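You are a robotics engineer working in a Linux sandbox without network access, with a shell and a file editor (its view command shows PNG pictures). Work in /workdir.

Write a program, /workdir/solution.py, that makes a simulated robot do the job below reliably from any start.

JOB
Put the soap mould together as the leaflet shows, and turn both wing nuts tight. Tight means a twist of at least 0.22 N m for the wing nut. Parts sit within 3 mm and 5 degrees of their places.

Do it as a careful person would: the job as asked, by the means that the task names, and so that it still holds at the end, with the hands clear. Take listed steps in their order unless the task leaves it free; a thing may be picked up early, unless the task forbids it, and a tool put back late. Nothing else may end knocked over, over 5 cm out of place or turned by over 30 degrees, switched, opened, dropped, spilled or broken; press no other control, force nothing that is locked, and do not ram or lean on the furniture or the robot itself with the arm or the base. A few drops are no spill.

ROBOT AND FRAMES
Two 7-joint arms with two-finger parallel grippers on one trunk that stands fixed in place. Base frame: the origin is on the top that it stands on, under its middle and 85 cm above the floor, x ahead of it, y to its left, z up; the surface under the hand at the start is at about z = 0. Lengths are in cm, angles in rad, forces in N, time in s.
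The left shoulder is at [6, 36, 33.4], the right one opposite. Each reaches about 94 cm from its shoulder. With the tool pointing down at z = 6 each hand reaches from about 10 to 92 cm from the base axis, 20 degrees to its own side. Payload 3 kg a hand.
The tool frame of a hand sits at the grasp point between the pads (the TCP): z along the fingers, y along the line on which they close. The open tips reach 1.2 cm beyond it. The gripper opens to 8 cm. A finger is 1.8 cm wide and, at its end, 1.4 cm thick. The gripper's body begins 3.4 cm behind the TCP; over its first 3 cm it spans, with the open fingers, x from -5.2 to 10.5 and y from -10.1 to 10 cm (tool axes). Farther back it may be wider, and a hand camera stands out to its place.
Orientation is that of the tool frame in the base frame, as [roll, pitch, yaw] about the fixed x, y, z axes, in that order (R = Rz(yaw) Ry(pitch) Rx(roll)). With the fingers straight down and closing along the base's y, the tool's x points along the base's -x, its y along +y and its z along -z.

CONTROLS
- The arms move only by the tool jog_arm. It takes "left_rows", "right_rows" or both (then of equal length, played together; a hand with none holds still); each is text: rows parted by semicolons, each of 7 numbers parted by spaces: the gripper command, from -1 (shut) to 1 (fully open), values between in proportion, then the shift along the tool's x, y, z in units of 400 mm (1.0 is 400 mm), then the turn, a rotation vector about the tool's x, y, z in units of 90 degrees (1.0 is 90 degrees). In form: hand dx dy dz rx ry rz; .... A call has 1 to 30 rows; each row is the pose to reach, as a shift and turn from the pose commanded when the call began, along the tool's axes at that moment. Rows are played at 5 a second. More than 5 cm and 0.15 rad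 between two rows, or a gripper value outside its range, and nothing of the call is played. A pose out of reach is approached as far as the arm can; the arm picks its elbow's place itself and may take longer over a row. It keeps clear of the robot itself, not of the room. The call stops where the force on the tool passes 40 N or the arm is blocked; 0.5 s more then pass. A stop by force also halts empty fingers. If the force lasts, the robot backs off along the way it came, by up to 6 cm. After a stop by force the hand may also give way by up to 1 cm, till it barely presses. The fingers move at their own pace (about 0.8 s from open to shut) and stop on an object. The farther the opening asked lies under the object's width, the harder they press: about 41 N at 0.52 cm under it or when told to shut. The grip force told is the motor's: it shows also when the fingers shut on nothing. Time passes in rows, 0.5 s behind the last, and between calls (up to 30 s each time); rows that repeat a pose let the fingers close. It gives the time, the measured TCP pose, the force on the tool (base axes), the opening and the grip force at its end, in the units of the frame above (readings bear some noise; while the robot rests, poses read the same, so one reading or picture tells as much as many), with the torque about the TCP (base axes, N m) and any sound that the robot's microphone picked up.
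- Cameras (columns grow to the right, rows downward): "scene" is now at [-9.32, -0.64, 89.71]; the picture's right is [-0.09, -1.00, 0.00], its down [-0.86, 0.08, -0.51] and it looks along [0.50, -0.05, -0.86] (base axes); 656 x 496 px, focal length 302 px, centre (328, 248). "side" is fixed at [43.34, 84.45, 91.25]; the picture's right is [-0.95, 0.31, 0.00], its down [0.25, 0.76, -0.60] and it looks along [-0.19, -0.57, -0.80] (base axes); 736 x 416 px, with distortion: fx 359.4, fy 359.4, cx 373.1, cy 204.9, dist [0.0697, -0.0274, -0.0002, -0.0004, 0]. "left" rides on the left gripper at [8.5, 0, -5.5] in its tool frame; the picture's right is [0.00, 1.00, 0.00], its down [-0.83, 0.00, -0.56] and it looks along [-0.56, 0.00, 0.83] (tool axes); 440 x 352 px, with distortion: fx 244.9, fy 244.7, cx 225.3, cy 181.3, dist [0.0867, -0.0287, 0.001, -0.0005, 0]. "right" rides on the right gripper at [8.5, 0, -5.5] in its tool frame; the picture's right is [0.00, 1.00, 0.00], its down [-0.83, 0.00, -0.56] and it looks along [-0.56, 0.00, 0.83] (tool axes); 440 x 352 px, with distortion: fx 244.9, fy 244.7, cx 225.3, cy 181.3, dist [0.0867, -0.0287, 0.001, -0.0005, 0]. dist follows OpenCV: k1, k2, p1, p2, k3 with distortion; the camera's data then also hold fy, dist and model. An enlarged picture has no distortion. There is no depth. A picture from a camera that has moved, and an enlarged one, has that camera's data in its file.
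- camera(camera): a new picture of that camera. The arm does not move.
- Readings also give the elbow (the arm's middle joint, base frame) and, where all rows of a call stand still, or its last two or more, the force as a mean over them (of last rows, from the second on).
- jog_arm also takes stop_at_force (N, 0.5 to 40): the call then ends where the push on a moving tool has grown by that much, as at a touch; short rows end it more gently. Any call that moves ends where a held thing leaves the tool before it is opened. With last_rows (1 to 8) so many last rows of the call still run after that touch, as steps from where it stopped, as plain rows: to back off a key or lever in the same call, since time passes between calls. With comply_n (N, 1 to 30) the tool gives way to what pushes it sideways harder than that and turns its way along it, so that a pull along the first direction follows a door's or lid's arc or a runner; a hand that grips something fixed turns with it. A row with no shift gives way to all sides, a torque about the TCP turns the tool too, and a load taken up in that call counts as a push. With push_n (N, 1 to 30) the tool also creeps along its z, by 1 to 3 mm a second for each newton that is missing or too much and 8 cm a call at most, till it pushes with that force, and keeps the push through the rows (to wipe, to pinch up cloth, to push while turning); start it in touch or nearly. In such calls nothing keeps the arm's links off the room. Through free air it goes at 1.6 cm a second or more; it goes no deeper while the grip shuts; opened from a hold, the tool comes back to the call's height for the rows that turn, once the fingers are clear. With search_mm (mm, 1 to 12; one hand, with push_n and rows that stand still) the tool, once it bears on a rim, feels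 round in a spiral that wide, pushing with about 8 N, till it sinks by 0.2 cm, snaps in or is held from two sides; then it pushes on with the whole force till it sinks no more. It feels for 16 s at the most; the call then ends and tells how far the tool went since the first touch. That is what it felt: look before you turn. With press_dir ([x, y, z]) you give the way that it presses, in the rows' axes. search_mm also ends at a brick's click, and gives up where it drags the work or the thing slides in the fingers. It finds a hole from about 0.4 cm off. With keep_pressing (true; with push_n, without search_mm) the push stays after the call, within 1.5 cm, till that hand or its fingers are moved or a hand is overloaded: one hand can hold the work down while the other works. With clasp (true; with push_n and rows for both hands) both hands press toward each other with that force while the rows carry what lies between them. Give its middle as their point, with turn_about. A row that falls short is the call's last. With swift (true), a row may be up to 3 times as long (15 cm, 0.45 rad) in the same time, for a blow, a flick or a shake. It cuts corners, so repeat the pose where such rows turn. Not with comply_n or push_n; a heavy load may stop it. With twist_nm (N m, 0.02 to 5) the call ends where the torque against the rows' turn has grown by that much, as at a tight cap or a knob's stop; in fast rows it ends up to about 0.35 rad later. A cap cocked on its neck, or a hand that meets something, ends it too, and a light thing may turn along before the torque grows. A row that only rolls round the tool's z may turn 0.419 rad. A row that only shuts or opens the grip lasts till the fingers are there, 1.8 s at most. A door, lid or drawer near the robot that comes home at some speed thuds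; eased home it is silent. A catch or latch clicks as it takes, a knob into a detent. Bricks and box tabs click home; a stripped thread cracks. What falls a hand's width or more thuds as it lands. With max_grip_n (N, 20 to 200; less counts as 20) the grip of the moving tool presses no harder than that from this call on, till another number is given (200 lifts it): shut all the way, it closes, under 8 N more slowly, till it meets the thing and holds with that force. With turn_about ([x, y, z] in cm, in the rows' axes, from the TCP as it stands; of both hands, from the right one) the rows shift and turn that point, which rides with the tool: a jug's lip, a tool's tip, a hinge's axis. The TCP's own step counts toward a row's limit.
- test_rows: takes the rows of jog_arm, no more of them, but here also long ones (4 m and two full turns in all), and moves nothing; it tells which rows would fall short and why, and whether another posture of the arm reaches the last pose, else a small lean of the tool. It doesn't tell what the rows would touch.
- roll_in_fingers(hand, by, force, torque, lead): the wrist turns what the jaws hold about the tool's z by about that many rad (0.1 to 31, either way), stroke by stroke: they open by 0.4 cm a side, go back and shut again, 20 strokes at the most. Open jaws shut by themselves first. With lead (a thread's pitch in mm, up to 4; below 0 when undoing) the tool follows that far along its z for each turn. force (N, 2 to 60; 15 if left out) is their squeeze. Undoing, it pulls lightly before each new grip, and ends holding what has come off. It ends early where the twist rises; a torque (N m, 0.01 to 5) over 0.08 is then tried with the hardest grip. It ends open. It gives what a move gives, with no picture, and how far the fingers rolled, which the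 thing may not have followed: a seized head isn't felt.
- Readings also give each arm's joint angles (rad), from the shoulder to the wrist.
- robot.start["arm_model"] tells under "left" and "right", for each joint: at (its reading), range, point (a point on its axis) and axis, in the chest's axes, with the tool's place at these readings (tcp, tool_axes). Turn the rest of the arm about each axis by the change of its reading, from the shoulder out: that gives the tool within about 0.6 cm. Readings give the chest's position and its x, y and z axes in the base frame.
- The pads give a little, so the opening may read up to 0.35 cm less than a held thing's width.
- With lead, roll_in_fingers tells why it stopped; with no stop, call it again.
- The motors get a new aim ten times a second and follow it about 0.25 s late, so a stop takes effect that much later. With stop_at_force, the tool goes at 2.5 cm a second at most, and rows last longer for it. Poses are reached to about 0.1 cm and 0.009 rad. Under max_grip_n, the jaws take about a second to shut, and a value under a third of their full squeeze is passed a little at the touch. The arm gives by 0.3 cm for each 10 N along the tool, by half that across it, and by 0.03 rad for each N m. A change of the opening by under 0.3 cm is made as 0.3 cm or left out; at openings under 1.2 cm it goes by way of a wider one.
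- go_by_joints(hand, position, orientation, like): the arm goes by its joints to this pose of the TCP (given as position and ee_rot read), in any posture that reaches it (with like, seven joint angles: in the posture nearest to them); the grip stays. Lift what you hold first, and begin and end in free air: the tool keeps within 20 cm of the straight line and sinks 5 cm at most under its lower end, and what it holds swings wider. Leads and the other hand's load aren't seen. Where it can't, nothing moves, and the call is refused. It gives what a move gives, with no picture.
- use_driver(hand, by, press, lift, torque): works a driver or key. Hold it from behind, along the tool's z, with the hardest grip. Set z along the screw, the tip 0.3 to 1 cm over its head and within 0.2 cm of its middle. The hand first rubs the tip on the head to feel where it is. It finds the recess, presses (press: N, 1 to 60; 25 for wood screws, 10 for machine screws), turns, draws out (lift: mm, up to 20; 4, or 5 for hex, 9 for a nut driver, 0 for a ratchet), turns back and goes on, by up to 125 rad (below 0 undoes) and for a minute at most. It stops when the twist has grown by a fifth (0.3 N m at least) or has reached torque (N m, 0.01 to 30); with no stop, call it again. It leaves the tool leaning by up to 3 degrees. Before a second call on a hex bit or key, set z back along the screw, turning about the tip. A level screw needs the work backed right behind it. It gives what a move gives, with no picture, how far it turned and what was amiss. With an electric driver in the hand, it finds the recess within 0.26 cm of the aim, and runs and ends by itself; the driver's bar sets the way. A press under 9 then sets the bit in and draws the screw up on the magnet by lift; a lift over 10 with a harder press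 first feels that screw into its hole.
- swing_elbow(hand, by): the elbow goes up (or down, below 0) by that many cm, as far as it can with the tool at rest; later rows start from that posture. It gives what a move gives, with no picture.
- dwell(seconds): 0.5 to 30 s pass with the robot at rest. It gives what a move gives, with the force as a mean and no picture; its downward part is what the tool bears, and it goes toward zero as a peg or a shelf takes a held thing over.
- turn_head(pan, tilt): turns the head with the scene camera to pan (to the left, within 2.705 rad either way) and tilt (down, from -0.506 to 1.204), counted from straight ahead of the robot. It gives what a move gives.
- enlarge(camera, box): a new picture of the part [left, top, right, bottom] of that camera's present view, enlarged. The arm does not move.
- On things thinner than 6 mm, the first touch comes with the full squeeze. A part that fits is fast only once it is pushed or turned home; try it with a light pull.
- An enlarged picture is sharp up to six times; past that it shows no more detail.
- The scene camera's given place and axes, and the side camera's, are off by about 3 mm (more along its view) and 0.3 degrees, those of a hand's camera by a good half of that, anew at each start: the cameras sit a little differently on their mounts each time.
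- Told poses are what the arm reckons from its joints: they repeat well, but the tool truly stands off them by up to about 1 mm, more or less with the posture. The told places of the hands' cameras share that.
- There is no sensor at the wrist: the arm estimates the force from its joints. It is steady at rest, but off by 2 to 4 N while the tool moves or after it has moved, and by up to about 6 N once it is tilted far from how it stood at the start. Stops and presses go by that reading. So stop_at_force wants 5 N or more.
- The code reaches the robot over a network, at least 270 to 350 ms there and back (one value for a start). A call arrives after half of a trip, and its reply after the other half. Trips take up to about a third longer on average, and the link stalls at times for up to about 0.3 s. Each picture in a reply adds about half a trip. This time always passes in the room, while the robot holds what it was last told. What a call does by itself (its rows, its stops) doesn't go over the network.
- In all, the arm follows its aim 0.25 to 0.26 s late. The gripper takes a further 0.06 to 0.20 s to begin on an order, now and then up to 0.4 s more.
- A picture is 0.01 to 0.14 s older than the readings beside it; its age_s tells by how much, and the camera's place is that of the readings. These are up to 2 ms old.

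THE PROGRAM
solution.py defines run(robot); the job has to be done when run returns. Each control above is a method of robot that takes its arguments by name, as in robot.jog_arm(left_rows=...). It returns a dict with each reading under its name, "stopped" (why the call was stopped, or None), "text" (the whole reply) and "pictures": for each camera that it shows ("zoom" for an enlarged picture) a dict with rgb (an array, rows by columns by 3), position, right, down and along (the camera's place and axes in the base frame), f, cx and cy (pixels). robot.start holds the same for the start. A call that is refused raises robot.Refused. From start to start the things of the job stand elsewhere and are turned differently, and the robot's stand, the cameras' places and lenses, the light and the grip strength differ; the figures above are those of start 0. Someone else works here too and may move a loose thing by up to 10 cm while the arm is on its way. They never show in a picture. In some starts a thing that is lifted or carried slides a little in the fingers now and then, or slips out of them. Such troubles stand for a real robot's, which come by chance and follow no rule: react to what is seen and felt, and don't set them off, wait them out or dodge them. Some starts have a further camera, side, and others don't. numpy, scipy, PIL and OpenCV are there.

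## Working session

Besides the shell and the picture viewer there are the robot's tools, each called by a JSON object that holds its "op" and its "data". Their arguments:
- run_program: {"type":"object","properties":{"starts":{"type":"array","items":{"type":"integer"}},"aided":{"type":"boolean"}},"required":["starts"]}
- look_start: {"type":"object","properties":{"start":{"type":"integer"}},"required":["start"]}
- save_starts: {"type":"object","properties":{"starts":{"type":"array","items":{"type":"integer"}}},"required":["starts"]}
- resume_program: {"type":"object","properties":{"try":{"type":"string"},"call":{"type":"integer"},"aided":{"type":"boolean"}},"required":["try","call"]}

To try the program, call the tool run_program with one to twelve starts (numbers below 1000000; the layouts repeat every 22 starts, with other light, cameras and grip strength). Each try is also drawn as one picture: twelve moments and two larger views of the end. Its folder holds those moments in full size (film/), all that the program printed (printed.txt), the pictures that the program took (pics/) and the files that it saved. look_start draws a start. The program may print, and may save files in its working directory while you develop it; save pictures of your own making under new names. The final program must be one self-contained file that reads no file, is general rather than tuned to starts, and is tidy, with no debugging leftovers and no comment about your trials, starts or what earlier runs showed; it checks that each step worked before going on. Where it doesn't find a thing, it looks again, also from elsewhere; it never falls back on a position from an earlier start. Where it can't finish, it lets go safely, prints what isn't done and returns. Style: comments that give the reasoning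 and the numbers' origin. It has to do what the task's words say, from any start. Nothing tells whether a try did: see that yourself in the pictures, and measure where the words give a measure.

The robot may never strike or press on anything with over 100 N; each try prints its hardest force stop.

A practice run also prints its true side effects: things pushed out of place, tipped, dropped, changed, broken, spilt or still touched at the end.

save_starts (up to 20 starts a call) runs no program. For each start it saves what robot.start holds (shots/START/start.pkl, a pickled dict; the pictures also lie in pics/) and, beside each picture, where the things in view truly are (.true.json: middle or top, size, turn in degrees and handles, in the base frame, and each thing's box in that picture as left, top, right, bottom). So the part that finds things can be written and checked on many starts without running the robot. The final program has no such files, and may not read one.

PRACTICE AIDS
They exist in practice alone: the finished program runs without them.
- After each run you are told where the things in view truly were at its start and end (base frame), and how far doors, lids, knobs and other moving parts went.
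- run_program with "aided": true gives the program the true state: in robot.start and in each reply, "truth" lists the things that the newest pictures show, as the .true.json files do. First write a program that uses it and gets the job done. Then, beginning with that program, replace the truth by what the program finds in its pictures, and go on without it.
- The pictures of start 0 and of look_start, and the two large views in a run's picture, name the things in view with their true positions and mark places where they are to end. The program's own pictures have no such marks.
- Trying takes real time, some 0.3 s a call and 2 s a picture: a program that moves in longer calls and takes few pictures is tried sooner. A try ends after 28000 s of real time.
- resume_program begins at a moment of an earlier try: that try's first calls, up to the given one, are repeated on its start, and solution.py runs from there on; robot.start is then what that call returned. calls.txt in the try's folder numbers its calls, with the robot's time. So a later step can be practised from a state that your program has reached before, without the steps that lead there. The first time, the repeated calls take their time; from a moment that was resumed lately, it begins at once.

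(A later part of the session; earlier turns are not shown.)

{"op": "run_program", "data": {"starts": [22,23,24,26,34,36,37,38,41,42,43]}}

```text
start 22: the program ran to its end; ended at 1214 s after 599 calls; force stops 0; side effects: none; picture: runs/033_start22/film.png
truly, at the start (base frame, cm): mould side middle [28.3, 28.8, 3.7], turned 0.0 degrees; mould side middle [28.3, 21.0, 3.7], turned 0.0 degrees; long divider middle [28.3, 24.9, 3.7], turned 0.0 degrees; mould end middle [30.3, -13.7, 3.4], turned 0.0 degrees; mould end middle [30.3, -17.0, 3.4], turned 0.0 degrees; cross divider middle [30.3, -19.9, 3.4], turned 0.0 degrees; cross divider middle [30.3, -22.6, 3.4], turned 0.0 degrees; cross divider middle [30.3, -25.3, 3.4], turned 0.0 degrees; clamp block middle [18.1, 13.1, 3.6], turned -90.0 degrees; clamp block middle [18.1, 5.1, 3.6], turned -90.0 degrees; wing nut middle [15.4, -6.0, 1.7], turned 129.0 degrees; wing nut middle [17.0, -14.3, 1.7], turned -103.0 degrees; stain spray trigger middle [45.3, 20.3, 18.3], turned to -0.0 degrees (shut 0.0, open 18.0); shutter crank middle [65.1, -23.0, 38.4], turned to 0.0 degrees (shut 0.0, open 360.0); stain spray middle [48.5, 20.8, 11.8], turned -170.0 degrees; battery charger plug middle [70.7, -19.0, 14.0], turned -90.0 degrees
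truly, at the end (base frame, cm): mould side middle [25.8, 3.3, 4.6], turned 90.0 degrees; mould side middle [37.4, 3.2, 4.6], turned -90.0 degrees; long divider middle [31.7, 3.2, 4.6], turned -90.0 degrees; mould end middle [31.7, 12.1, 4.9], turned 180.0 degrees; mould end middle [31.5, -5.5, 4.9], turned 0.0 degrees; cross divider middle [31.7, 3.2, 4.9], turned 0.0 degrees; cross divider middle [31.7, 7.4, 4.9], turned 180.0 degrees; cross divider middle [31.6, -1.0, 4.9], turned 180.0 degrees; clamp block middle [31.7, 14.0, 5.4], turned 90.0 degrees; clamp block middle [31.6, -7.5, 5.4], turned -90.0 degrees; wing nut middle [31.6, -8.1, 9.1], turned -23.0 degrees; wing nut middle [31.7, 14.7, 9.1], turned 111.0 degrees; detergent pump middle [59.1, 78.0, 22.9], slid to -0.0 (shut 0.0, open 1.3); softener pump middle [59.0, 64.0, 22.9], slid to -0.0 (shut 0.0, open 1.3); water pitcher middle [23.6, 79.0, 8.5], turned -125.0 degrees; soap mould leaflet middle [42.4, 52.8, 13.3], turned -90.0 degrees
truly, parts that move: stain spray trigger turns from 0 (shut) to 18 (open) degrees: -0 at the start, -0 to -0 on the way, -0 at the end; shutter crank turns from 0 (shut) to 360 (open) degrees: 0 at the start, 0 to 0 on the way, 0 at the end; sprayer pump handle slides from 0 (shut) to 90 (open) mm: 0 at the start, 0 to 0 on the way, 0 at the end; sprayer trigger button slides from 0 (shut) to 4 (open) mm: -0 at the start, -0 to -0 on the way, -0 at the end; soap flaker crank turns from 0 (shut) to 360 (open) degrees: 0 at the start, 0 to 0 on the way, 0 at the end; grater drum turns from 0 (shut) to 360 (open) degrees: 0 at the start, 0 to 0 on the way, 0 at the end; flake drawer slides from 0 (shut) to 80 (open) mm: 0 at the start, 0 to 0 on the way, 0 at the end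; softener pump slides from 0 (shut) to 13 (open) mm: -0 at the start, -0 to -0 on the way, -0 at the end
The mould is together and both wing nuts are tight.
calls 598 t 1213.7 cpu 121

start 23: the program ran to its end; ended at 1037 s after 541 calls; force stops 0; side effects: none; picture: runs/033_start23/film.png
truly, at the start (base frame, cm): mould side middle [33.3, 23.8, 3.7], turned 0.0 degrees; mould side middle [33.3, 16.0, 3.7], turned 0.0 degrees; long divider middle [33.3, 19.9, 3.7], turned 0.0 degrees; mould end middle [25.0, -30.9, 3.1], turned -88.0 degrees; mould end middle [35.3, -22.0, 3.4], turned 0.0 degrees; cross divider middle [35.3, -24.9, 3.4], turned 0.0 degrees; cross divider middle [35.3, -27.6, 3.4], turned 0.0 degrees; cross divider middle [35.3, -30.3, 3.4], turned 0.0 degrees; clamp block middle [23.1, 8.2, 3.6], turned -90.0 degrees; clamp block middle [23.6, -9.2, 3.6], turned -35.0 degrees; wing nut middle [42.8, -17.9, 1.7], turned -23.0 degrees; wing nut middle [24.8, -16.6, 1.7], turned 2.0 degrees; stain spray trigger middle [50.3, 15.3, 18.3], turned to -0.0 degrees (shut 0.0, open 18.0); sprayer pump handle middle [63.0, 2.0, 24.1], slid to 0.0 (shut 0.0, open 9.0); stain spray middle [53.5, 15.8, 11.8], turned -170.0 degrees; sprayer trigger button middle [63.0, -3.8, 21.0], slid to -0.0 (shut 0.0, open 0.4)
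truly, at the end (base frame, cm): mould side middle [30.8, -1.8, 4.6], turned 90.0 degrees; mould side middle [42.4, -1.9, 4.6], turned -90.0 degrees; long divider middle [36.6, -1.8, 4.6], turned -90.0 degrees; mould end middle [36.5, -10.7, 4.9], turned 0.0 degrees; mould end middle [36.6, 7.0, 4.9], turned 180.0 degrees; cross divider middle [36.6, -1.8, 4.9], turned 0.0 degrees; cross divider middle [36.6, 2.4, 4.9], turned 0.0 degrees; cross divider middle [36.6, -6.1, 4.9], turned 180.0 degrees; clamp block middle [36.6, -12.5, 5.4], turned -90.0 degrees; clamp block middle [36.7, 9.0, 5.4], turned 89.0 degrees; wing nut middle [36.6, -13.2, 9.1], turned -52.0 degrees; wing nut middle [36.7, 9.6, 9.1], turned -179.0 degrees; water pitcher middle [28.6, 74.0, 8.5], turned -125.0 degrees; detergent pump middle [64.0, 73.0, 22.9], slid to -0.0 (shut 0.0, open 1.3); softener pump middle [64.0, 59.0, 22.9], slid to -0.0 (shut 0.0, open 1.3); washer crank middle [33.9, 100.0, 6.8], turned to -0.0 degrees (shut 0.0, open 360.0)
truly, parts that move: stain spray trigger turns from 0 (shut) to 18 (open) degrees: -0 at the start, -0 to -0 on the way, -0 at the end; sprayer pump handle slides from 0 (shut) to 90 (open) mm: 0 at the start, 0 to 0 on the way, 0 at the end; sprayer trigger button slides from 0 (shut) to 4 (open) mm: -0 at the start, -0 to -0 on the way, -0 at the end; grater drum turns from 0 (shut) to 360 (open) degrees: 0 at the start, 0 to 0 on the way, 0 at the end; soap flaker crank turns from 0 (shut) to 360 (open) degrees: 0 at the start, 0 to 0 on the way, 0 at the end; flake drawer slides from 0 (shut) to 80 (open) mm: 0 at the start, 0 to 0 on the way, 0 at the end; softener pump slides from 0 (shut) to 13 (open) mm: -0 at the start, -0 to -0 on the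 way, -0 at the end; washer crank turns from 0 (shut) to 360 (open) degrees: -0 at the start, -0 to -0 on the way, -0 at the end
The mould is together and both wing nuts are tight.
calls 541 t 1037.1 cpu 102

start 24: the program ran to its end; ended at 1080 s after 564 calls; force stops 0; side effects: none; picture: runs/033_start24/film.png
truly, at the start (base frame, cm): mould side middle [33.3, 33.8, 3.7], turned 0.0 degrees; mould side middle [33.3, 26.0, 3.7], turned 0.0 degrees; long divider middle [33.3, 29.9, 3.7], turned 0.0 degrees; mould end middle [35.3, -8.7, 3.4], turned 0.0 degrees; mould end middle [35.3, -12.0, 3.4], turned 0.0 degrees; cross divider middle [35.3, -14.9, 3.4], turned 0.0 degrees; cross divider middle [35.3, -17.6, 3.4], turned 0.0 degrees; cross divider middle [35.3, -20.3, 3.4], turned 0.0 degrees; clamp block middle [23.1, 18.2, 3.6], turned -90.0 degrees; clamp block middle [23.8, -21.3, 3.6], turned 39.0 degrees; wing nut middle [24.7, -3.9, 1.7], turned -162.0 degrees; wing nut middle [20.8, -14.3, 1.7], turned -50.0 degrees; sprayer pump handle middle [63.0, 12.0, 24.1], slid to 0.0 (shut 0.0, open 9.0); stain spray trigger middle [50.3, 25.3, 18.3], turned to -0.0 degrees (shut 0.0, open 18.0); shutter crank middle [70.1, -18.0, 38.4], turned to 0.0 degrees (shut 0.0, open 360.0); sprayer trigger button middle [63.0, 6.2, 21.0], slid to -0.0 (shut 0.0, open 0.4)
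truly, at the end (base frame, cm): mould side middle [30.9, 8.2, 4.6], turned 89.0 degrees; mould side middle [42.5, 8.1, 4.6], turned -91.0 degrees; long divider middle [36.7, 8.1, 4.6], turned -91.0 degrees; mould end middle [36.8, 17.0, 4.9], turned -1.0 degrees; mould end middle [36.6, -0.7, 4.9], turned -1.0 degrees; cross divider middle [36.7, 8.1, 4.9], turned 0.0 degrees; cross divider middle [36.8, 12.3, 4.9], turned 179.0 degrees; cross divider middle [36.6, 3.9, 4.9], turned 179.0 degrees; clamp block middle [36.8, 18.9, 5.4], turned 89.0 degrees; clamp block middle [36.7, -2.6, 5.4], turned -91.0 degrees; wing nut middle [36.6, -3.3, 9.1], turned -154.0 degrees; wing nut middle [36.8, 19.5, 9.1], turned 47.0 degrees; water pitcher middle [28.6, 84.0, 8.5], turned -125.0 degrees; softener pump middle [64.0, 69.0, 22.9], slid to -0.0 (shut 0.0, open 1.3); detergent pump middle [64.0, 83.0, 22.9], slid to -0.0 (shut 0.0, open 1.3); soap mould leaflet middle [47.4, 57.8, 13.3], turned -90.0 degrees
truly, parts that move: sprayer pump handle slides from 0 (shut) to 90 (open) mm: 0 at the start, 0 to 0 on the way, 0 at the end; stain spray trigger turns from 0 (shut) to 18 (open) degrees: -0 at the start, -0 to -0 on the way, -0 at the end; shutter crank turns from 0 (shut) to 360 (open) degrees: 0 at the start, 0 to 0 on the way, 0 at the end; sprayer trigger button slides from 0 (shut) to 4 (open) mm: -0 at the start, -0 to -0 on the way, -0 at the end; grater drum turns from 0 (shut) to 360 (open) degrees: 0 at the start, 0 to 0 on the way, 0 at the end; soap flaker crank turns from 0 (shut) to 360 (open) degrees: 0 at the start, 0 to 0 on the way, 0 at the end; flake drawer slides from 0 (shut) to 80 (open) mm: 0 at the start, 0 to 0 on the way, 0 at the end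; softener pump slides from 0 (shut) to 13 (open) mm: -0 at the start, -0 to -0 on the way, -0 at the end
The mould is together and both wing nuts are tight.
calls 564 t 1080.2 cpu 122

start 26: the program ran to its end; ended at 1187 s after 587 calls; force stops 0; side effects: none; picture: runs/033_start26/film.png
truly, at the start (base frame, cm): mould side middle [28.3, 28.8, 3.7], turned 0.0 degrees; mould side middle [28.3, 21.0, 3.7], turned 0.0 degrees; long divider middle [28.3, 24.9, 3.7], turned 0.0 degrees; mould end middle [30.3, -13.7, 3.4], turned 0.0 degrees; mould end middle [30.3, -17.0, 3.4], turned 0.0 degrees; cross divider middle [30.3, -19.9, 3.4], turned 0.0 degrees; cross divider middle [30.3, -22.6, 3.4], turned 0.0 degrees; cross divider middle [30.3, -25.3, 3.4], turned 0.0 degrees; clamp block middle [18.1, 13.1, 3.6], turned -90.0 degrees; clamp block middle [18.4, -24.6, 3.6], turned -92.0 degrees; wing nut middle [16.2, -15.3, 1.7], turned 177.0 degrees; wing nut middle [17.6, -7.2, 1.7], turned -102.0 degrees; sprayer pump handle middle [58.0, 7.0, 24.1], slid to 0.0 (shut 0.0, open 9.0); sprayer trigger button middle [58.0, 1.2, 21.0], slid to -0.0 (shut 0.0, open 0.4); stain spray trigger middle [45.3, 20.3, 18.3], turned to -0.0 degrees (shut 0.0, open 18.0); shutter crank middle [65.1, -23.0, 38.4], turned to 0.0 degrees (shut 0.0, open 360.0)
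truly, at the end (base frame, cm): mould side middle [25.9, 3.3, 4.6], turned 89.0 degrees; mould side middle [37.5, 3.1, 4.6], turned -91.0 degrees; long divider middle [31.7, 3.2, 4.6], turned -91.0 degrees; mould end middle [31.8, 12.0, 4.9], turned 180.0 degrees; mould end middle [31.6, -5.6, 4.9], turned -1.0 degrees; cross divider middle [31.7, 3.1, 4.9], turned -1.0 degrees; cross divider middle [31.8, 7.4, 4.9], turned 179.0 degrees; cross divider middle [31.7, -1.1, 4.9], turned 179.0 degrees; clamp block middle [31.8, 14.0, 5.4], turned 90.0 degrees; clamp block middle [31.6, -7.4, 5.4], turned -91.0 degrees; wing nut middle [31.8, 14.6, 9.1], turned 58.0 degrees; wing nut middle [31.6, -8.2, 9.1], turned -23.0 degrees; detergent pump middle [59.1, 78.0, 22.9], slid to -0.0 (shut 0.0, open 1.3); softener pump middle [59.0, 64.0, 22.9], slid to -0.0 (shut 0.0, open 1.3); water pitcher middle [23.6, 79.0, 8.5], turned -125.0 degrees; hand-crank washer lid middle [47.8, 105.0, 24.0], turned to -0.0 degrees (shut 0.0, open 100.0)
truly, parts that move: sprayer pump handle slides from 0 (shut) to 90 (open) mm: 0 at the start, 0 to 0 on the way, 0 at the end; sprayer trigger button slides from 0 (shut) to 4 (open) mm: -0 at the start, -0 to -0 on the way, -0 at the end; stain spray trigger turns from 0 (shut) to 18 (open) degrees: -0 at the start, -0 to -0 on the way, -0 at the end; shutter crank turns from 0 (shut) to 360 (open) degrees: 0 at the start, 0 to 0 on the way, 0 at the end; soap flaker crank turns from 0 (shut) to 360 (open) degrees: 0 at the start, 0 to 0 on the way, 0 at the end; grater drum turns from 0 (shut) to 360 (open) degrees: 0 at the start, 0 to 0 on the way, 0 at the end; flake drawer slides from 0 (shut) to 80 (open) mm: 0 at the start, 0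 to 0 on the way, 0 at the end; softener pump slides from 0 (shut) to 13 (open) mm: -0 at the start, -0 to -0 on the way, -0 at the end
The mould is together and both wing nuts are tight.
calls 587 t 1186.8 cpu 118

start 34: the program ran to its end; ended at 1416 s after 713 calls; force stops 0; side effects: none; picture: runs/033_start34/film.png
truly, at the start (base frame, cm): mould side middle [28.3, 23.8, 3.7], turned 0.0 degrees; mould side middle [28.3, 16.0, 3.7], turned 0.0 degrees; long divider middle [28.3, 19.9, 3.7], turned 0.0 degrees; mould end middle [19.5, -24.5, 3.1], turned 87.0 degrees; mould end middle [30.3, -22.0, 3.4], turned 0.0 degrees; cross divider middle [30.3, -24.9, 3.4], turned 0.0 degrees; cross divider middle [30.3, -27.6, 3.4], turned 0.0 degrees; cross divider middle [30.3, -30.3, 3.4], turned 0.0 degrees; clamp block middle [18.1, 8.2, 3.6], turned -90.0 degrees; clamp block middle [18.1, 0.2, 3.6], turned -90.0 degrees; wing nut middle [20.9, -12.6, 1.7], turned -71.0 degrees; wing nut middle [15.2, -13.4, 1.7], turned 158.0 degrees; shutter crank middle [65.1, -28.0, 38.4], turned to 0.0 degrees (shut 0.0, open 360.0); sprayer pump handle middle [58.0, 2.0, 24.1], slid to 0.0 (shut 0.0, open 9.0); sprayer vent button middle [61.4, 2.0, 19.0], slid to -0.0 (shut 0.0, open 0.4); sprayer trigger button middle [58.0, -3.8, 21.0], slid to -0.0 (shut 0.0, open 0.4)
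truly, at the end (base frame, cm): mould side middle [25.9, -1.8, 4.6], turned -90.0 degrees; mould side middle [37.5, -1.9, 4.6], turned -90.0 degrees; long divider middle [31.7, -1.8, 4.6], turned -90.0 degrees; mould end middle [31.7, -10.7, 4.9], turned 0.0 degrees; mould end middle [31.8, 7.0, 4.9], turned 180.0 degrees; cross divider middle [31.8, -1.8, 4.9], turned 0.0 degrees; cross divider middle [31.8, 2.4, 4.9], turned 0.0 degrees; cross divider middle [31.8, -6.0, 4.9], turned 180.0 degrees; clamp block middle [31.7, 8.9, 5.4], turned 90.0 degrees; clamp block middle [31.7, -12.6, 5.4], turned -91.0 degrees; wing nut middle [31.7, -13.2, 9.1], turned 125.0 degrees; wing nut middle [31.8, 9.6, 9.1], turned 110.0 degrees; water pitcher middle [23.6, 74.0, 8.5], turned -125.0 degrees; grater drum middle [33.0, -43.0, 13.5], turned to 0.0 degrees (shut 0.0, open 360.0); detergent dispenser middle [61.0, 73.0, 10.0], turned -90.0 degrees
truly, parts that move: shutter crank turns from 0 (shut) to 360 (open) degrees: 0 at the start, 0 to 0 on the way, 0 at the end; sprayer pump handle slides from 0 (shut) to 90 (open) mm: 0 at the start, 0 to 0 on the way, 0 at the end; sprayer vent button slides from 0 (shut) to 4 (open) mm: -0 at the start, -0 to -0 on the way, -0 at the end; sprayer trigger button slides from 0 (shut) to 4 (open) mm: -0 at the start, -0 to -0 on the way, -0 at the end; grater drum turns from 0 (shut) to 360 (open) degrees: 0 at the start, 0 to 0 on the way, 0 at the end; soap flaker crank turns from 0 (shut) to 360 (open) degrees: 0 at the start, 0 to 0 on the way, 0 at the end; flake drawer slides from 0 (shut) to 80 (open) mm: 0 at the start, 0 to 0 on the way, 0 at the end; stain spray trigger turns from 0 (shut) to 18 (open) degrees: -0 at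 the start, -0 to -0 on the way, -0 at the end
The mould is together and both wing nuts are tight.
calls 712 t 1415.4 cpu 170

start 36: the program ran to its end; ended at 1100 s after 555 calls; force stops 0; side effects: none; picture: runs/033_start36/film.png
truly, at the start (base frame, cm): mould side middle [33.3, 23.8, 3.7], turned 0.0 degrees; mould side middle [33.3, 16.0, 3.7], turned 0.0 degrees; long divider middle [33.3, 19.9, 3.7], turned 0.0 degrees; mould end middle [35.3, -18.7, 3.4], turned 0.0 degrees; mould end middle [35.3, -22.0, 3.4], turned 0.0 degrees; cross divider middle [35.3, -24.9, 3.4], turned 0.0 degrees; cross divider middle [35.3, -27.6, 3.4], turned 0.0 degrees; cross divider middle [35.3, -30.3, 3.4], turned 0.0 degrees; clamp block middle [23.1, 8.2, 3.6], turned -90.0 degrees; clamp block middle [23.1, 0.2, 3.6], turned -90.0 degrees; wing nut middle [18.7, -18.7, 0.8], turned -68.0 degrees; wing nut middle [24.1, -22.8, 1.7], turned -124.0 degrees; sprayer pump handle middle [63.0, 2.0, 24.1], slid to 0.0 (shut 0.0, open 9.0); stain spray trigger middle [50.3, 15.3, 18.3], turned to -0.0 degrees (shut 0.0, open 18.0); shutter crank middle [70.1, -28.0, 38.4], turned to 0.0 degrees (shut 0.0, open 360.0); sprayer trigger button middle [63.0, -3.8, 21.0], slid to -0.0 (shut 0.0, open 0.4)
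truly, at the end (base frame, cm): mould side middle [31.0, -1.9, 4.6], turned 90.0 degrees; mould side middle [42.6, -1.9, 4.6], turned -90.0 degrees; long divider middle [36.8, -1.9, 4.6], turned -90.0 degrees; mould end middle [36.9, 6.9, 4.9], turned -180.0 degrees; mould end middle [36.8, -10.8, 4.9], turned 0.0 degrees; cross divider middle [36.8, -2.0, 4.9], turned 0.0 degrees; cross divider middle [36.9, 2.2, 4.9], turned 0.0 degrees; cross divider middle [36.8, -6.1, 4.9], turned 179.0 degrees; clamp block middle [36.7, 8.8, 5.4], turned 90.0 degrees; clamp block middle [36.8, -12.7, 5.4], turned -91.0 degrees; wing nut middle [36.7, -13.2, 9.1], turned -81.0 degrees; wing nut middle [36.8, 9.6, 9.1], turned 24.0 degrees; water pitcher middle [28.6, 74.0, 8.5], turned -125.0 degrees; hand-crank washer lid middle [52.8, 100.0, 24.0], turned to -0.0 degrees (shut 0.0, open 100.0); detergent pump middle [64.0, 73.0, 22.9], slid to -0.0 (shut 0.0, open 1.3); softener pump middle [64.0, 59.0, 22.9], slid to -0.0 (shut 0.0, open 1.3)
truly, parts that move: sprayer pump handle slides from 0 (shut) to 90 (open) mm: 0 at the start, 0 to 0 on the way, 0 at the end; stain spray trigger turns from 0 (shut) to 18 (open) degrees: -0 at the start, -0 to -0 on the way, -0 at the end; shutter crank turns from 0 (shut) to 360 (open) degrees: 0 at the start, 0 to 0 on the way, 0 at the end; sprayer trigger button slides from 0 (shut) to 4 (open) mm: -0 at the start, -0 to -0 on the way, -0 at the end; soap flaker crank turns from 0 (shut) to 360 (open) degrees: 0 at the start, 0 to 0 on the way, 0 at the end; grater drum turns from 0 (shut) to 360 (open) degrees: 0 at the start, 0 to 0 on the way, 0 at the end; flake drawer slides from 0 (shut) to 80 (open) mm: 0 at the start, 0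 to 0 on the way, 0 at the end; hand-crank washer lid turns from 0 (shut) to 100 (open) degrees: -0 at the start, -0 to -0 on the way, -0 at the end
The mould is together and both wing nuts are tight.
calls 553 t 1099.9 cpu 112

start 37: the program ran to its end; ended at 1162 s after 599 calls; force stops 0; side effects: none; picture: runs/033_start37/film.png
truly, at the start (base frame, cm): mould side middle [28.3, 28.8, 3.7], turned 0.0 degrees; mould side middle [28.3, 21.0, 3.7], turned 0.0 degrees; long divider middle [28.3, 24.9, 3.7], turned 0.0 degrees; mould end middle [30.3, -13.7, 3.4], turned 0.0 degrees; mould end middle [30.3, -17.0, 3.4], turned 0.0 degrees; cross divider middle [30.3, -19.9, 3.4], turned 0.0 degrees; cross divider middle [30.3, -22.6, 3.4], turned 0.0 degrees; cross divider middle [30.3, -25.3, 3.4], turned 0.0 degrees; clamp block middle [18.1, 13.1, 3.6], turned -90.0 degrees; clamp block middle [20.4, -8.9, 3.6], turned 82.0 degrees; wing nut middle [18.3, -24.1, 1.7], turned 43.0 degrees; wing nut middle [14.3, -19.0, 0.8], turned 52.0 degrees; stain spray trigger middle [45.3, 20.3, 18.3], turned to -0.0 degrees (shut 0.0, open 18.0); shutter crank middle [65.1, -23.0, 38.4], turned to 0.0 degrees (shut 0.0, open 360.0); sprayer pump handle middle [58.0, 7.0, 24.1], slid to 0.0 (shut 0.0, open 9.0); stain spray middle [48.5, 20.8, 11.8], turned -170.0 degrees
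truly, at the end (base frame, cm): mould side middle [26.0, 3.2, 4.6], turned 90.0 degrees; mould side middle [37.6, 3.1, 4.6], turned -90.0 degrees; long divider middle [31.8, 3.1, 4.6], turned -90.0 degrees; mould end middle [31.8, 11.9, 4.9], turned 180.0 degrees; mould end middle [31.7, -5.7, 4.9], turned 0.0 degrees; cross divider middle [31.8, 3.1, 4.9], turned -1.0 degrees; cross divider middle [31.8, 7.3, 4.9], turned 180.0 degrees; cross divider middle [31.8, -1.1, 4.9], turned 179.0 degrees; clamp block middle [31.9, 13.8, 5.4], turned 90.0 degrees; clamp block middle [31.6, -7.6, 5.4], turned -90.0 degrees; wing nut middle [31.8, 14.6, 9.1], turned 112.0 degrees; wing nut middle [31.6, -8.2, 9.1], turned -23.0 degrees; detergent pump middle [59.1, 78.0, 22.9], slid to -0.0 (shut 0.0, open 1.3); softener pump middle [59.0, 64.0, 22.9], slid to -0.0 (shut 0.0, open 1.3); water pitcher middle [23.6, 79.0, 8.5], turned -125.0 degrees; hand-crank washer lid middle [47.8, 105.0, 24.0], turned to -0.0 degrees (shut 0.0, open 100.0)
truly, parts that move: stain spray trigger turns from 0 (shut) to 18 (open) degrees: -0 at the start, -0 to -0 on the way, -0 at the end; shutter crank turns from 0 (shut) to 360 (open) degrees: 0 at the start, 0 to 0 on the way, 0 at the end; sprayer pump handle slides from 0 (shut) to 90 (open) mm: 0 at the start, 0 to 0 on the way, 0 at the end; sprayer trigger button slides from 0 (shut) to 4 (open) mm: -0 at the start, -0 to -0 on the way, -0 at the end; soap flaker crank turns from 0 (shut) to 360 (open) degrees: 0 at the start, 0 to 0 on the way, 0 at the end; grater drum turns from 0 (shut) to 360 (open) degrees: 0 at the start, 0 to 0 on the way, 0 at the end; flake drawer slides from 0 (shut) to 80 (open) mm: 0 at the start, 0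 to 0 on the way, 0 at the end; softener pump slides from 0 (shut) to 13 (open) mm: -0 at the start, -0 to -0 on the way, -0 at the end
The mould is together and both wing nuts are tight.
calls 596 t 1161.7 cpu 104

start 38: the program ran to its end; ended at 983 s after 495 calls; force stops 0; side effects: none; picture: runs/033_start38/film.png
truly, at the start (base frame, cm): mould side middle [28.3, 28.8, 3.7], turned 0.0 degrees; mould side middle [28.3, 21.0, 3.7], turned 0.0 degrees; long divider middle [28.3, 24.9, 3.7], turned 0.0 degrees; mould end middle [30.3, -13.7, 3.4], turned 0.0 degrees; mould end middle [30.3, -17.0, 3.4], turned 0.0 degrees; cross divider middle [30.3, -19.9, 3.4], turned 0.0 degrees; cross divider middle [30.3, -22.6, 3.4], turned 0.0 degrees; cross divider middle [30.3, -25.3, 3.4], turned 0.0 degrees; clamp block middle [18.1, 13.2, 3.6], turned -90.0 degrees; clamp block middle [18.1, 5.2, 3.6], turned -90.0 degrees; wing nut middle [14.5, -7.6, 1.0], turned 82.0 degrees; wing nut middle [18.9, -27.0, 1.7], turned -15.0 degrees; sprayer pump handle middle [58.0, 7.0, 24.1], slid to 0.0 (shut 0.0, open 9.0); stain spray trigger middle [45.3, 20.3, 18.3], turned to -0.0 degrees (shut 0.0, open 18.0); stain spray middle [48.5, 20.8, 11.8], turned -170.0 degrees; grater drum middle [33.0, -38.0, 13.5], turned to 0.0 degrees (shut 0.0, open 360.0)
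truly, at the end (base frame, cm): mould side middle [25.9, 3.2, 4.6], turned 90.0 degrees; mould side middle [37.5, 3.1, 4.6], turned -90.0 degrees; long divider middle [31.7, 3.1, 4.6], turned -90.0 degrees; mould end middle [31.8, 12.0, 4.9], turned 180.0 degrees; mould end middle [31.6, -5.7, 4.9], turned 0.0 degrees; cross divider middle [31.8, 3.2, 4.9], turned 0.0 degrees; cross divider middle [31.8, 7.4, 4.9], turned 180.0 degrees; cross divider middle [31.7, -1.1, 4.9], turned 180.0 degrees; clamp block middle [31.8, 13.9, 5.4], turned 89.0 degrees; clamp block middle [31.6, -7.6, 5.4], turned -90.0 degrees; wing nut middle [10.4, -4.5, 0.8], turned 83.0 degrees; wing nut middle [31.7, 14.6, 9.1], turned -165.0 degrees; detergent pump middle [59.0, 78.0, 22.9], slid to -0.0 (shut 0.0, open 1.3); softener pump middle [59.0, 64.0, 22.9], slid to -0.0 (shut 0.0, open 1.3); water pitcher middle [23.6, 79.0, 8.5], turned -125.0 degrees; hand-crank washer lid middle [47.8, 105.0, 24.0], turned to -0.0 degrees (shut 0.0, open 100.0)
truly, parts that move: sprayer pump handle slides from 0 (shut) to 90 (open) mm: 0 at the start, 0 to 0 on the way, 0 at the end; stain spray trigger turns from 0 (shut) to 18 (open) degrees: -0 at the start, -0 to -0 on the way, -0 at the end; grater drum turns from 0 (shut) to 360 (open) degrees: 0 at the start, 0 to 0 on the way, 0 at the end; sprayer trigger button slides from 0 (shut) to 4 (open) mm: -0 at the start, -0 to -0 on the way, -0 at the end; soap flaker crank turns from 0 (shut) to 360 (open) degrees: 0 at the start, 0 to 0 on the way, 0 at the end; flake drawer slides from 0 (shut) to 80 (open) mm: 0 at the start, 0 to 0 on the way, 0 at the end; softener pump slides from 0 (shut) to 13 (open) mm: -0 at the start, -0 to -0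 on the way, -0 at the end; detergent pump slides from 0 (shut) to 13 (open) mm: -0 at the start, -0 to -0 on the way, -0 at the end
Not done: the wing nut is not in
calls 493 t 982.4 cpu 133

start 41: the program ran to its end; ended at 993 s after 530 calls; force stops 0; side effects: none; picture: runs/033_start41/film.png
truly, at the start (base frame, cm): mould side middle [33.3, 23.8, 3.7], turned 0.0 degrees; mould side middle [33.3, 16.0, 3.7], turned 0.0 degrees; long divider middle [33.3, 19.9, 3.7], turned 0.0 degrees; mould end middle [35.3, -18.7, 3.4], turned 0.0 degrees; mould end middle [35.3, -22.0, 3.4], turned 0.0 degrees; cross divider middle [35.3, -24.9, 3.4], turned 0.0 degrees; cross divider middle [35.3, -27.6, 3.4], turned 0.0 degrees; cross divider middle [35.3, -30.3, 3.4], turned 0.0 degrees; clamp block middle [23.1, 8.2, 3.6], turned -90.0 degrees; clamp block middle [23.1, 0.2, 3.6], turned -90.0 degrees; wing nut middle [19.9, -26.4, 1.7], turned -69.0 degrees; wing nut middle [20.9, -17.9, 1.7], turned 158.0 degrees; stain spray trigger middle [50.3, 15.3, 18.3], turned to -0.0 degrees (shut 0.0, open 18.0); sprayer pump handle middle [63.0, 2.0, 24.1], slid to 0.0 (shut 0.0, open 9.0); shutter crank middle [70.1, -28.0, 38.4], turned to 0.0 degrees (shut 0.0, open 360.0); stain spray middle [53.5, 15.8, 11.8], turned -170.0 degrees
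truly, at the end (base frame, cm): mould side middle [30.9, -1.8, 4.6], turned 89.0 degrees; mould side middle [42.5, -2.0, 4.6], turned -91.0 degrees; long divider middle [36.7, -1.9, 4.6], turned -90.0 degrees; mould end middle [36.8, 6.9, 4.9], turned 180.0 degrees; mould end middle [36.5, -10.7, 4.9], turned -1.0 degrees; cross divider middle [36.7, -1.9, 4.9], turned -1.0 degrees; cross divider middle [36.7, 2.3, 4.9], turned -1.0 degrees; cross divider middle [36.7, -6.2, 4.9], turned 179.0 degrees; clamp block middle [36.8, 8.8, 5.4], turned 90.0 degrees; clamp block middle [36.6, -12.7, 5.4], turned -90.0 degrees; wing nut middle [36.6, -13.2, 9.1], turned -159.0 degrees; wing nut middle [36.8, 9.5, 9.1], turned 72.0 degrees; water pitcher middle [28.6, 74.0, 8.5], turned -125.0 degrees; hand-crank washer lid middle [52.8, 100.0, 24.0], turned to -0.0 degrees (shut 0.0, open 100.0); detergent pump middle [64.0, 73.0, 22.9], slid to -0.0 (shut 0.0, open 1.3); softener pump middle [64.0, 59.0, 22.9], slid to -0.0 (shut 0.0, open 1.3)
truly, parts that move: stain spray trigger turns from 0 (shut) to 18 (open) degrees: -0 at the start, -0 to -0 on the way, -0 at the end; sprayer pump handle slides from 0 (shut) to 90 (open) mm: 0 at the start, 0 to 0 on the way, 0 at the end; shutter crank turns from 0 (shut) to 360 (open) degrees: 0 at the start, 0 to 0 on the way, 0 at the end; grater drum turns from 0 (shut) to 360 (open) degrees: 0 at the start, 0 to 0 on the way, 0 at the end; sprayer trigger button slides from 0 (shut) to 4 (open) mm: -0 at the start, -0 to -0 on the way, -0 at the end; soap flaker crank turns from 0 (shut) to 360 (open) degrees: 0 at the start, 0 to 0 on the way, 0 at the end; softener pump slides from 0 (shut) to 13 (open) mm: -0 at the start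, -0 to -0 on the way, -0 at the end; hand-crank washer lid turns from 0 (shut) to 100 (open) degrees: -0 at the start, -0 to -0 on the way, -0 at the end
The mould is together and both wing nuts are tight.
calls 530 t 993.0 cpu 92

start 42: the program ran to its end; ended at 962 s after 517 calls; force stops 1, the hardest at 40 N; side effects: none; picture: runs/033_start42/film.png
truly, at the start (base frame, cm): mould side middle [28.3, 33.8, 3.7], turned 0.0 degrees; mould side middle [28.3, 26.0, 3.7], turned 0.0 degrees; long divider middle [28.3, 29.9, 3.7], turned 0.0 degrees; mould end middle [30.3, -8.7, 3.4], turned 0.0 degrees; mould end middle [19.5, -18.9, 3.1], turned -82.0 degrees; cross divider middle [30.3, -14.9, 3.4], turned 0.0 degrees; cross divider middle [30.3, -17.6, 3.4], turned 0.0 degrees; cross divider middle [30.3, -20.3, 3.4], turned 0.0 degrees; clamp block middle [18.1, 18.2, 3.6], turned -90.0 degrees; clamp block middle [18.1, 10.2, 3.6], turned -90.0 degrees; wing nut middle [14.0, -16.4, 1.0], turned -156.0 degrees; wing nut middle [18.1, -5.2, 2.0], turned -90.0 degrees; stain spray trigger middle [45.3, 25.3, 18.3], turned to -0.0 degrees (shut 0.0, open 18.0); sprayer trigger button middle [58.0, 6.2, 21.0], slid to -0.0 (shut 0.0, open 0.4); battery charger plug middle [70.7, -14.0, 14.0], turned -90.0 degrees; charger lid middle [60.0, -7.0, 7.2], turned to -0.0 degrees (shut 0.0, open 100.0)
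truly, at the end (base frame, cm): mould side middle [25.8, 8.3, 4.6], turned 90.0 degrees; mould side middle [37.4, 8.2, 4.6], turned -90.0 degrees; long divider middle [31.6, 8.3, 4.6], turned -90.0 degrees; mould end middle [31.7, 17.1, 4.9], turned 0.0 degrees; mould end middle [31.6, -0.5, 4.9], turned 180.0 degrees; cross divider middle [31.7, 8.3, 4.9], turned 0.0 degrees; cross divider middle [31.6, 12.5, 4.9], turned 180.0 degrees; cross divider middle [31.6, 4.0, 4.9], turned 180.0 degrees; clamp block middle [31.7, 19.0, 5.4], turned 90.0 degrees; clamp block middle [31.6, -2.4, 5.4], turned -90.0 degrees; wing nut middle [31.6, -3.2, 9.1], turned -105.0 degrees; wing nut middle [31.7, 19.6, 9.1], turned -22.0 degrees; softener pump middle [59.0, 69.0, 22.9], slid to -0.0 (shut 0.0, open 1.3); detergent pump middle [59.0, 83.0, 22.9], slid to -0.0 (shut 0.0, open 1.3); water pitcher middle [23.6, 84.0, 8.5], turned -125.0 degrees; soap mould leaflet middle [42.4, 57.8, 13.3], turned -90.0 degrees
truly, parts that move: stain spray trigger turns from 0 (shut) to 18 (open) degrees: -0 at the start, -0 to -0 on the way, -0 at the end; sprayer trigger button slides from 0 (shut) to 4 (open) mm: -0 at the start, -0 to -0 on the way, -0 at the end; charger lid turns from 0 (shut) to 100 (open) degrees: -0 at the start, -0 to -0 on the way, -0 at the end; sprayer pump handle slides from 0 (shut) to 90 (open) mm: 0 at the start, 0 to 0 on the way, 0 at the end; soap flaker crank turns from 0 (shut) to 360 (open) degrees: 0 at the start, 0 to 0 on the way, 0 at the end; grater drum turns from 0 (shut) to 360 (open) degrees: 0 at the start, 0 to 0 on the way, 0 at the end; softener pump slides from 0 (shut) to 13 (open) mm: -0 at the start, -0 to -0 on the way, -0 at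 the end; detergent pump slides from 0 (shut) to 13 (open) mm: -0 at the start, -0 to -0 on the way, -0 at the end
The mould is together and both wing nuts are tight.
calls 517 t 961.7 cpu 68

start 43: the program ran to its end; ended at 1229 s after 644 calls; force stops 0; side effects: none; picture: runs/033_start43/film.png
truly, at the start (base frame, cm): mould side middle [28.3, 23.8, 3.7], turned 0.0 degrees; mould side middle [28.3, 16.0, 3.7], turned 0.0 degrees; long divider middle [28.3, 19.9, 3.7], turned 0.0 degrees; mould end middle [30.3, -18.7, 3.4], turned 0.0 degrees; mould end middle [30.3, -22.0, 3.4], turned 0.0 degrees; cross divider middle [30.3, -24.9, 3.4], turned 0.0 degrees; cross divider middle [30.3, -27.6, 3.4], turned 0.0 degrees; cross divider middle [30.3, -30.3, 3.4], turned 0.0 degrees; clamp block middle [18.1, 8.2, 3.6], turned -90.0 degrees; clamp block middle [16.0, -24.1, 3.6], turned 142.0 degrees; wing nut middle [16.6, -9.1, 1.7], turned -27.0 degrees; wing nut middle [18.9, -18.1, 1.7], turned -168.0 degrees; sprayer pump handle middle [58.0, 2.0, 24.1], slid to 0.0 (shut 0.0, open 9.0); sprayer trigger button middle [58.0, -3.8, 21.0], slid to -0.0 (shut 0.0, open 0.4); pressure sprayer middle [58.0, 1.3, 10.5], turned 90.0 degrees; grater drum middle [33.0, -43.0, 13.5], turned to 0.0 degrees (shut 0.0, open 360.0)
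truly, at the end (base frame, cm): mould side middle [25.8, -1.8, 4.6], turned -90.0 degrees; mould side middle [37.4, -1.9, 4.6], turned -90.0 degrees; long divider middle [31.6, -1.8, 4.6], turned -90.0 degrees; mould end middle [31.5, -10.7, 4.9], turned 0.0 degrees; mould end middle [31.5, 7.0, 4.9], turned 180.0 degrees; cross divider middle [31.5, -1.8, 4.9], turned 0.0 degrees; cross divider middle [31.5, 2.4, 4.9], turned 0.0 degrees; cross divider middle [31.5, -6.0, 4.9], turned 180.0 degrees; clamp block middle [31.6, 8.9, 5.4], turned 89.0 degrees; clamp block middle [31.6, -12.6, 5.4], turned -90.0 degrees; wing nut middle [31.6, 9.6, 9.1], turned 25.0 degrees; wing nut middle [31.6, -13.2, 9.1], turned -42.0 degrees; detergent pump middle [59.0, 73.0, 22.9], slid to -0.0 (shut 0.0, open 1.3); hand-crank washer lid middle [47.8, 100.0, 24.0], turned to -0.0 degrees (shut 0.0, open 100.0); water pitcher middle [23.6, 74.0, 8.5], turned -125.0 degrees; softener pump middle [59.0, 59.0, 22.9], slid to -0.0 (shut 0.0, open 1.3)
truly, parts that move: sprayer pump handle slides from 0 (shut) to 90 (open) mm: 0 at the start, 0 to 0 on the way, 0 at the end; sprayer trigger button slides from 0 (shut) to 4 (open) mm: -0 at the start, -0 to -0 on the way, -0 at the end; grater drum turns from 0 (shut) to 360 (open) degrees: 0 at the start, 0 to 0 on the way, 0 at the end; shutter crank turns from 0 (shut) to 360 (open) degrees: 0 at the start, 0 to 0 on the way, 0 at the end; stain spray trigger turns from 0 (shut) to 18 (open) degrees: -0 at the start, -0 to -0 on the way, -0 at the end; soap flaker crank turns from 0 (shut) to 360 (open) degrees: 0 at the start, 0 to 0 on the way, 0 at the end; softener pump slides from 0 (shut) to 13 (open) mm: -0 at the start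, -0 to -0 on the way, -0 at the end; detergent pump slides from 0 (shut) to 13 (open) mm: -0 at the start, -0 to -0 on the way, -0 at the end
The mould is together and both wing nuts are tight.
calls 643 t 1228.8 cpu 108
```

```bash
cd /workdir && ls runs | tail -15 && wc -l dev/src/* && P="SETBACK|drag|hand_over|INSPECT|passed its|STEP|Not done" dev/lg 033_start38 | head -80
```

```text
032_start6
032_start7
032_start8
032_start9
033_start22
033_start23
033_start24
033_start26
033_start34
033_start36
033_start37
033_start38
033_start41
033_start42
033_start43
    11 dev/src/00_head.py
    78 dev/src/10_geometry.py
   192 dev/src/20_shapes.py
    99 dev/src/25_bench.py
   159 dev/src/30_vision.py
   200 dev/src/35_search.py
   107 dev/src/40_chain.py
   258 dev/src/50_arm.py
   119 dev/src/55_eyes.py
   326 dev/src/60_plans.py
   309 dev/src/70_hands.py
   199 dev/src/80_job.py
  2057 total
 279 495.2 recover SETBACK the nut was not found by the fingers
 436 834.1 plan_drag -> c-0.3 2.7s
 436 834.1 drag left nut c-0.3 at[-0.11 2.14 1.76] w0.00 tilt -15->-15 from [-18.18 -10.85 0.76] r[78.7 -0.2 82.5] to [-19.67 -13.45 0.76] r[78.7 -0.2 82.5]
 454 880.4 plan_drag -> c-2.4 2.6s
 454 880.4 drag right nut c-2.4 at[0.52 2.14 1.36] w0.00 tilt -15->-15 from [-19.11 -12.27 0.78] r[ 89.1 -16. 78.2] to [-22.13 -7.08 0.78] r[ 89.1 -16. 78.2]
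 474 930.2 plan_drag -> NONE 1.1s
 478 942.9 recover SETBACK no hand gets at the nut
 481 949.5 plan_drag -> NONE 0.8s
 485 960.1 recover SETBACK no hand gets at the nut
 486 963.4 plan_drag -> NONE 0.3s
 490 973.3 recover SETBACK no hand gets at the nut
```

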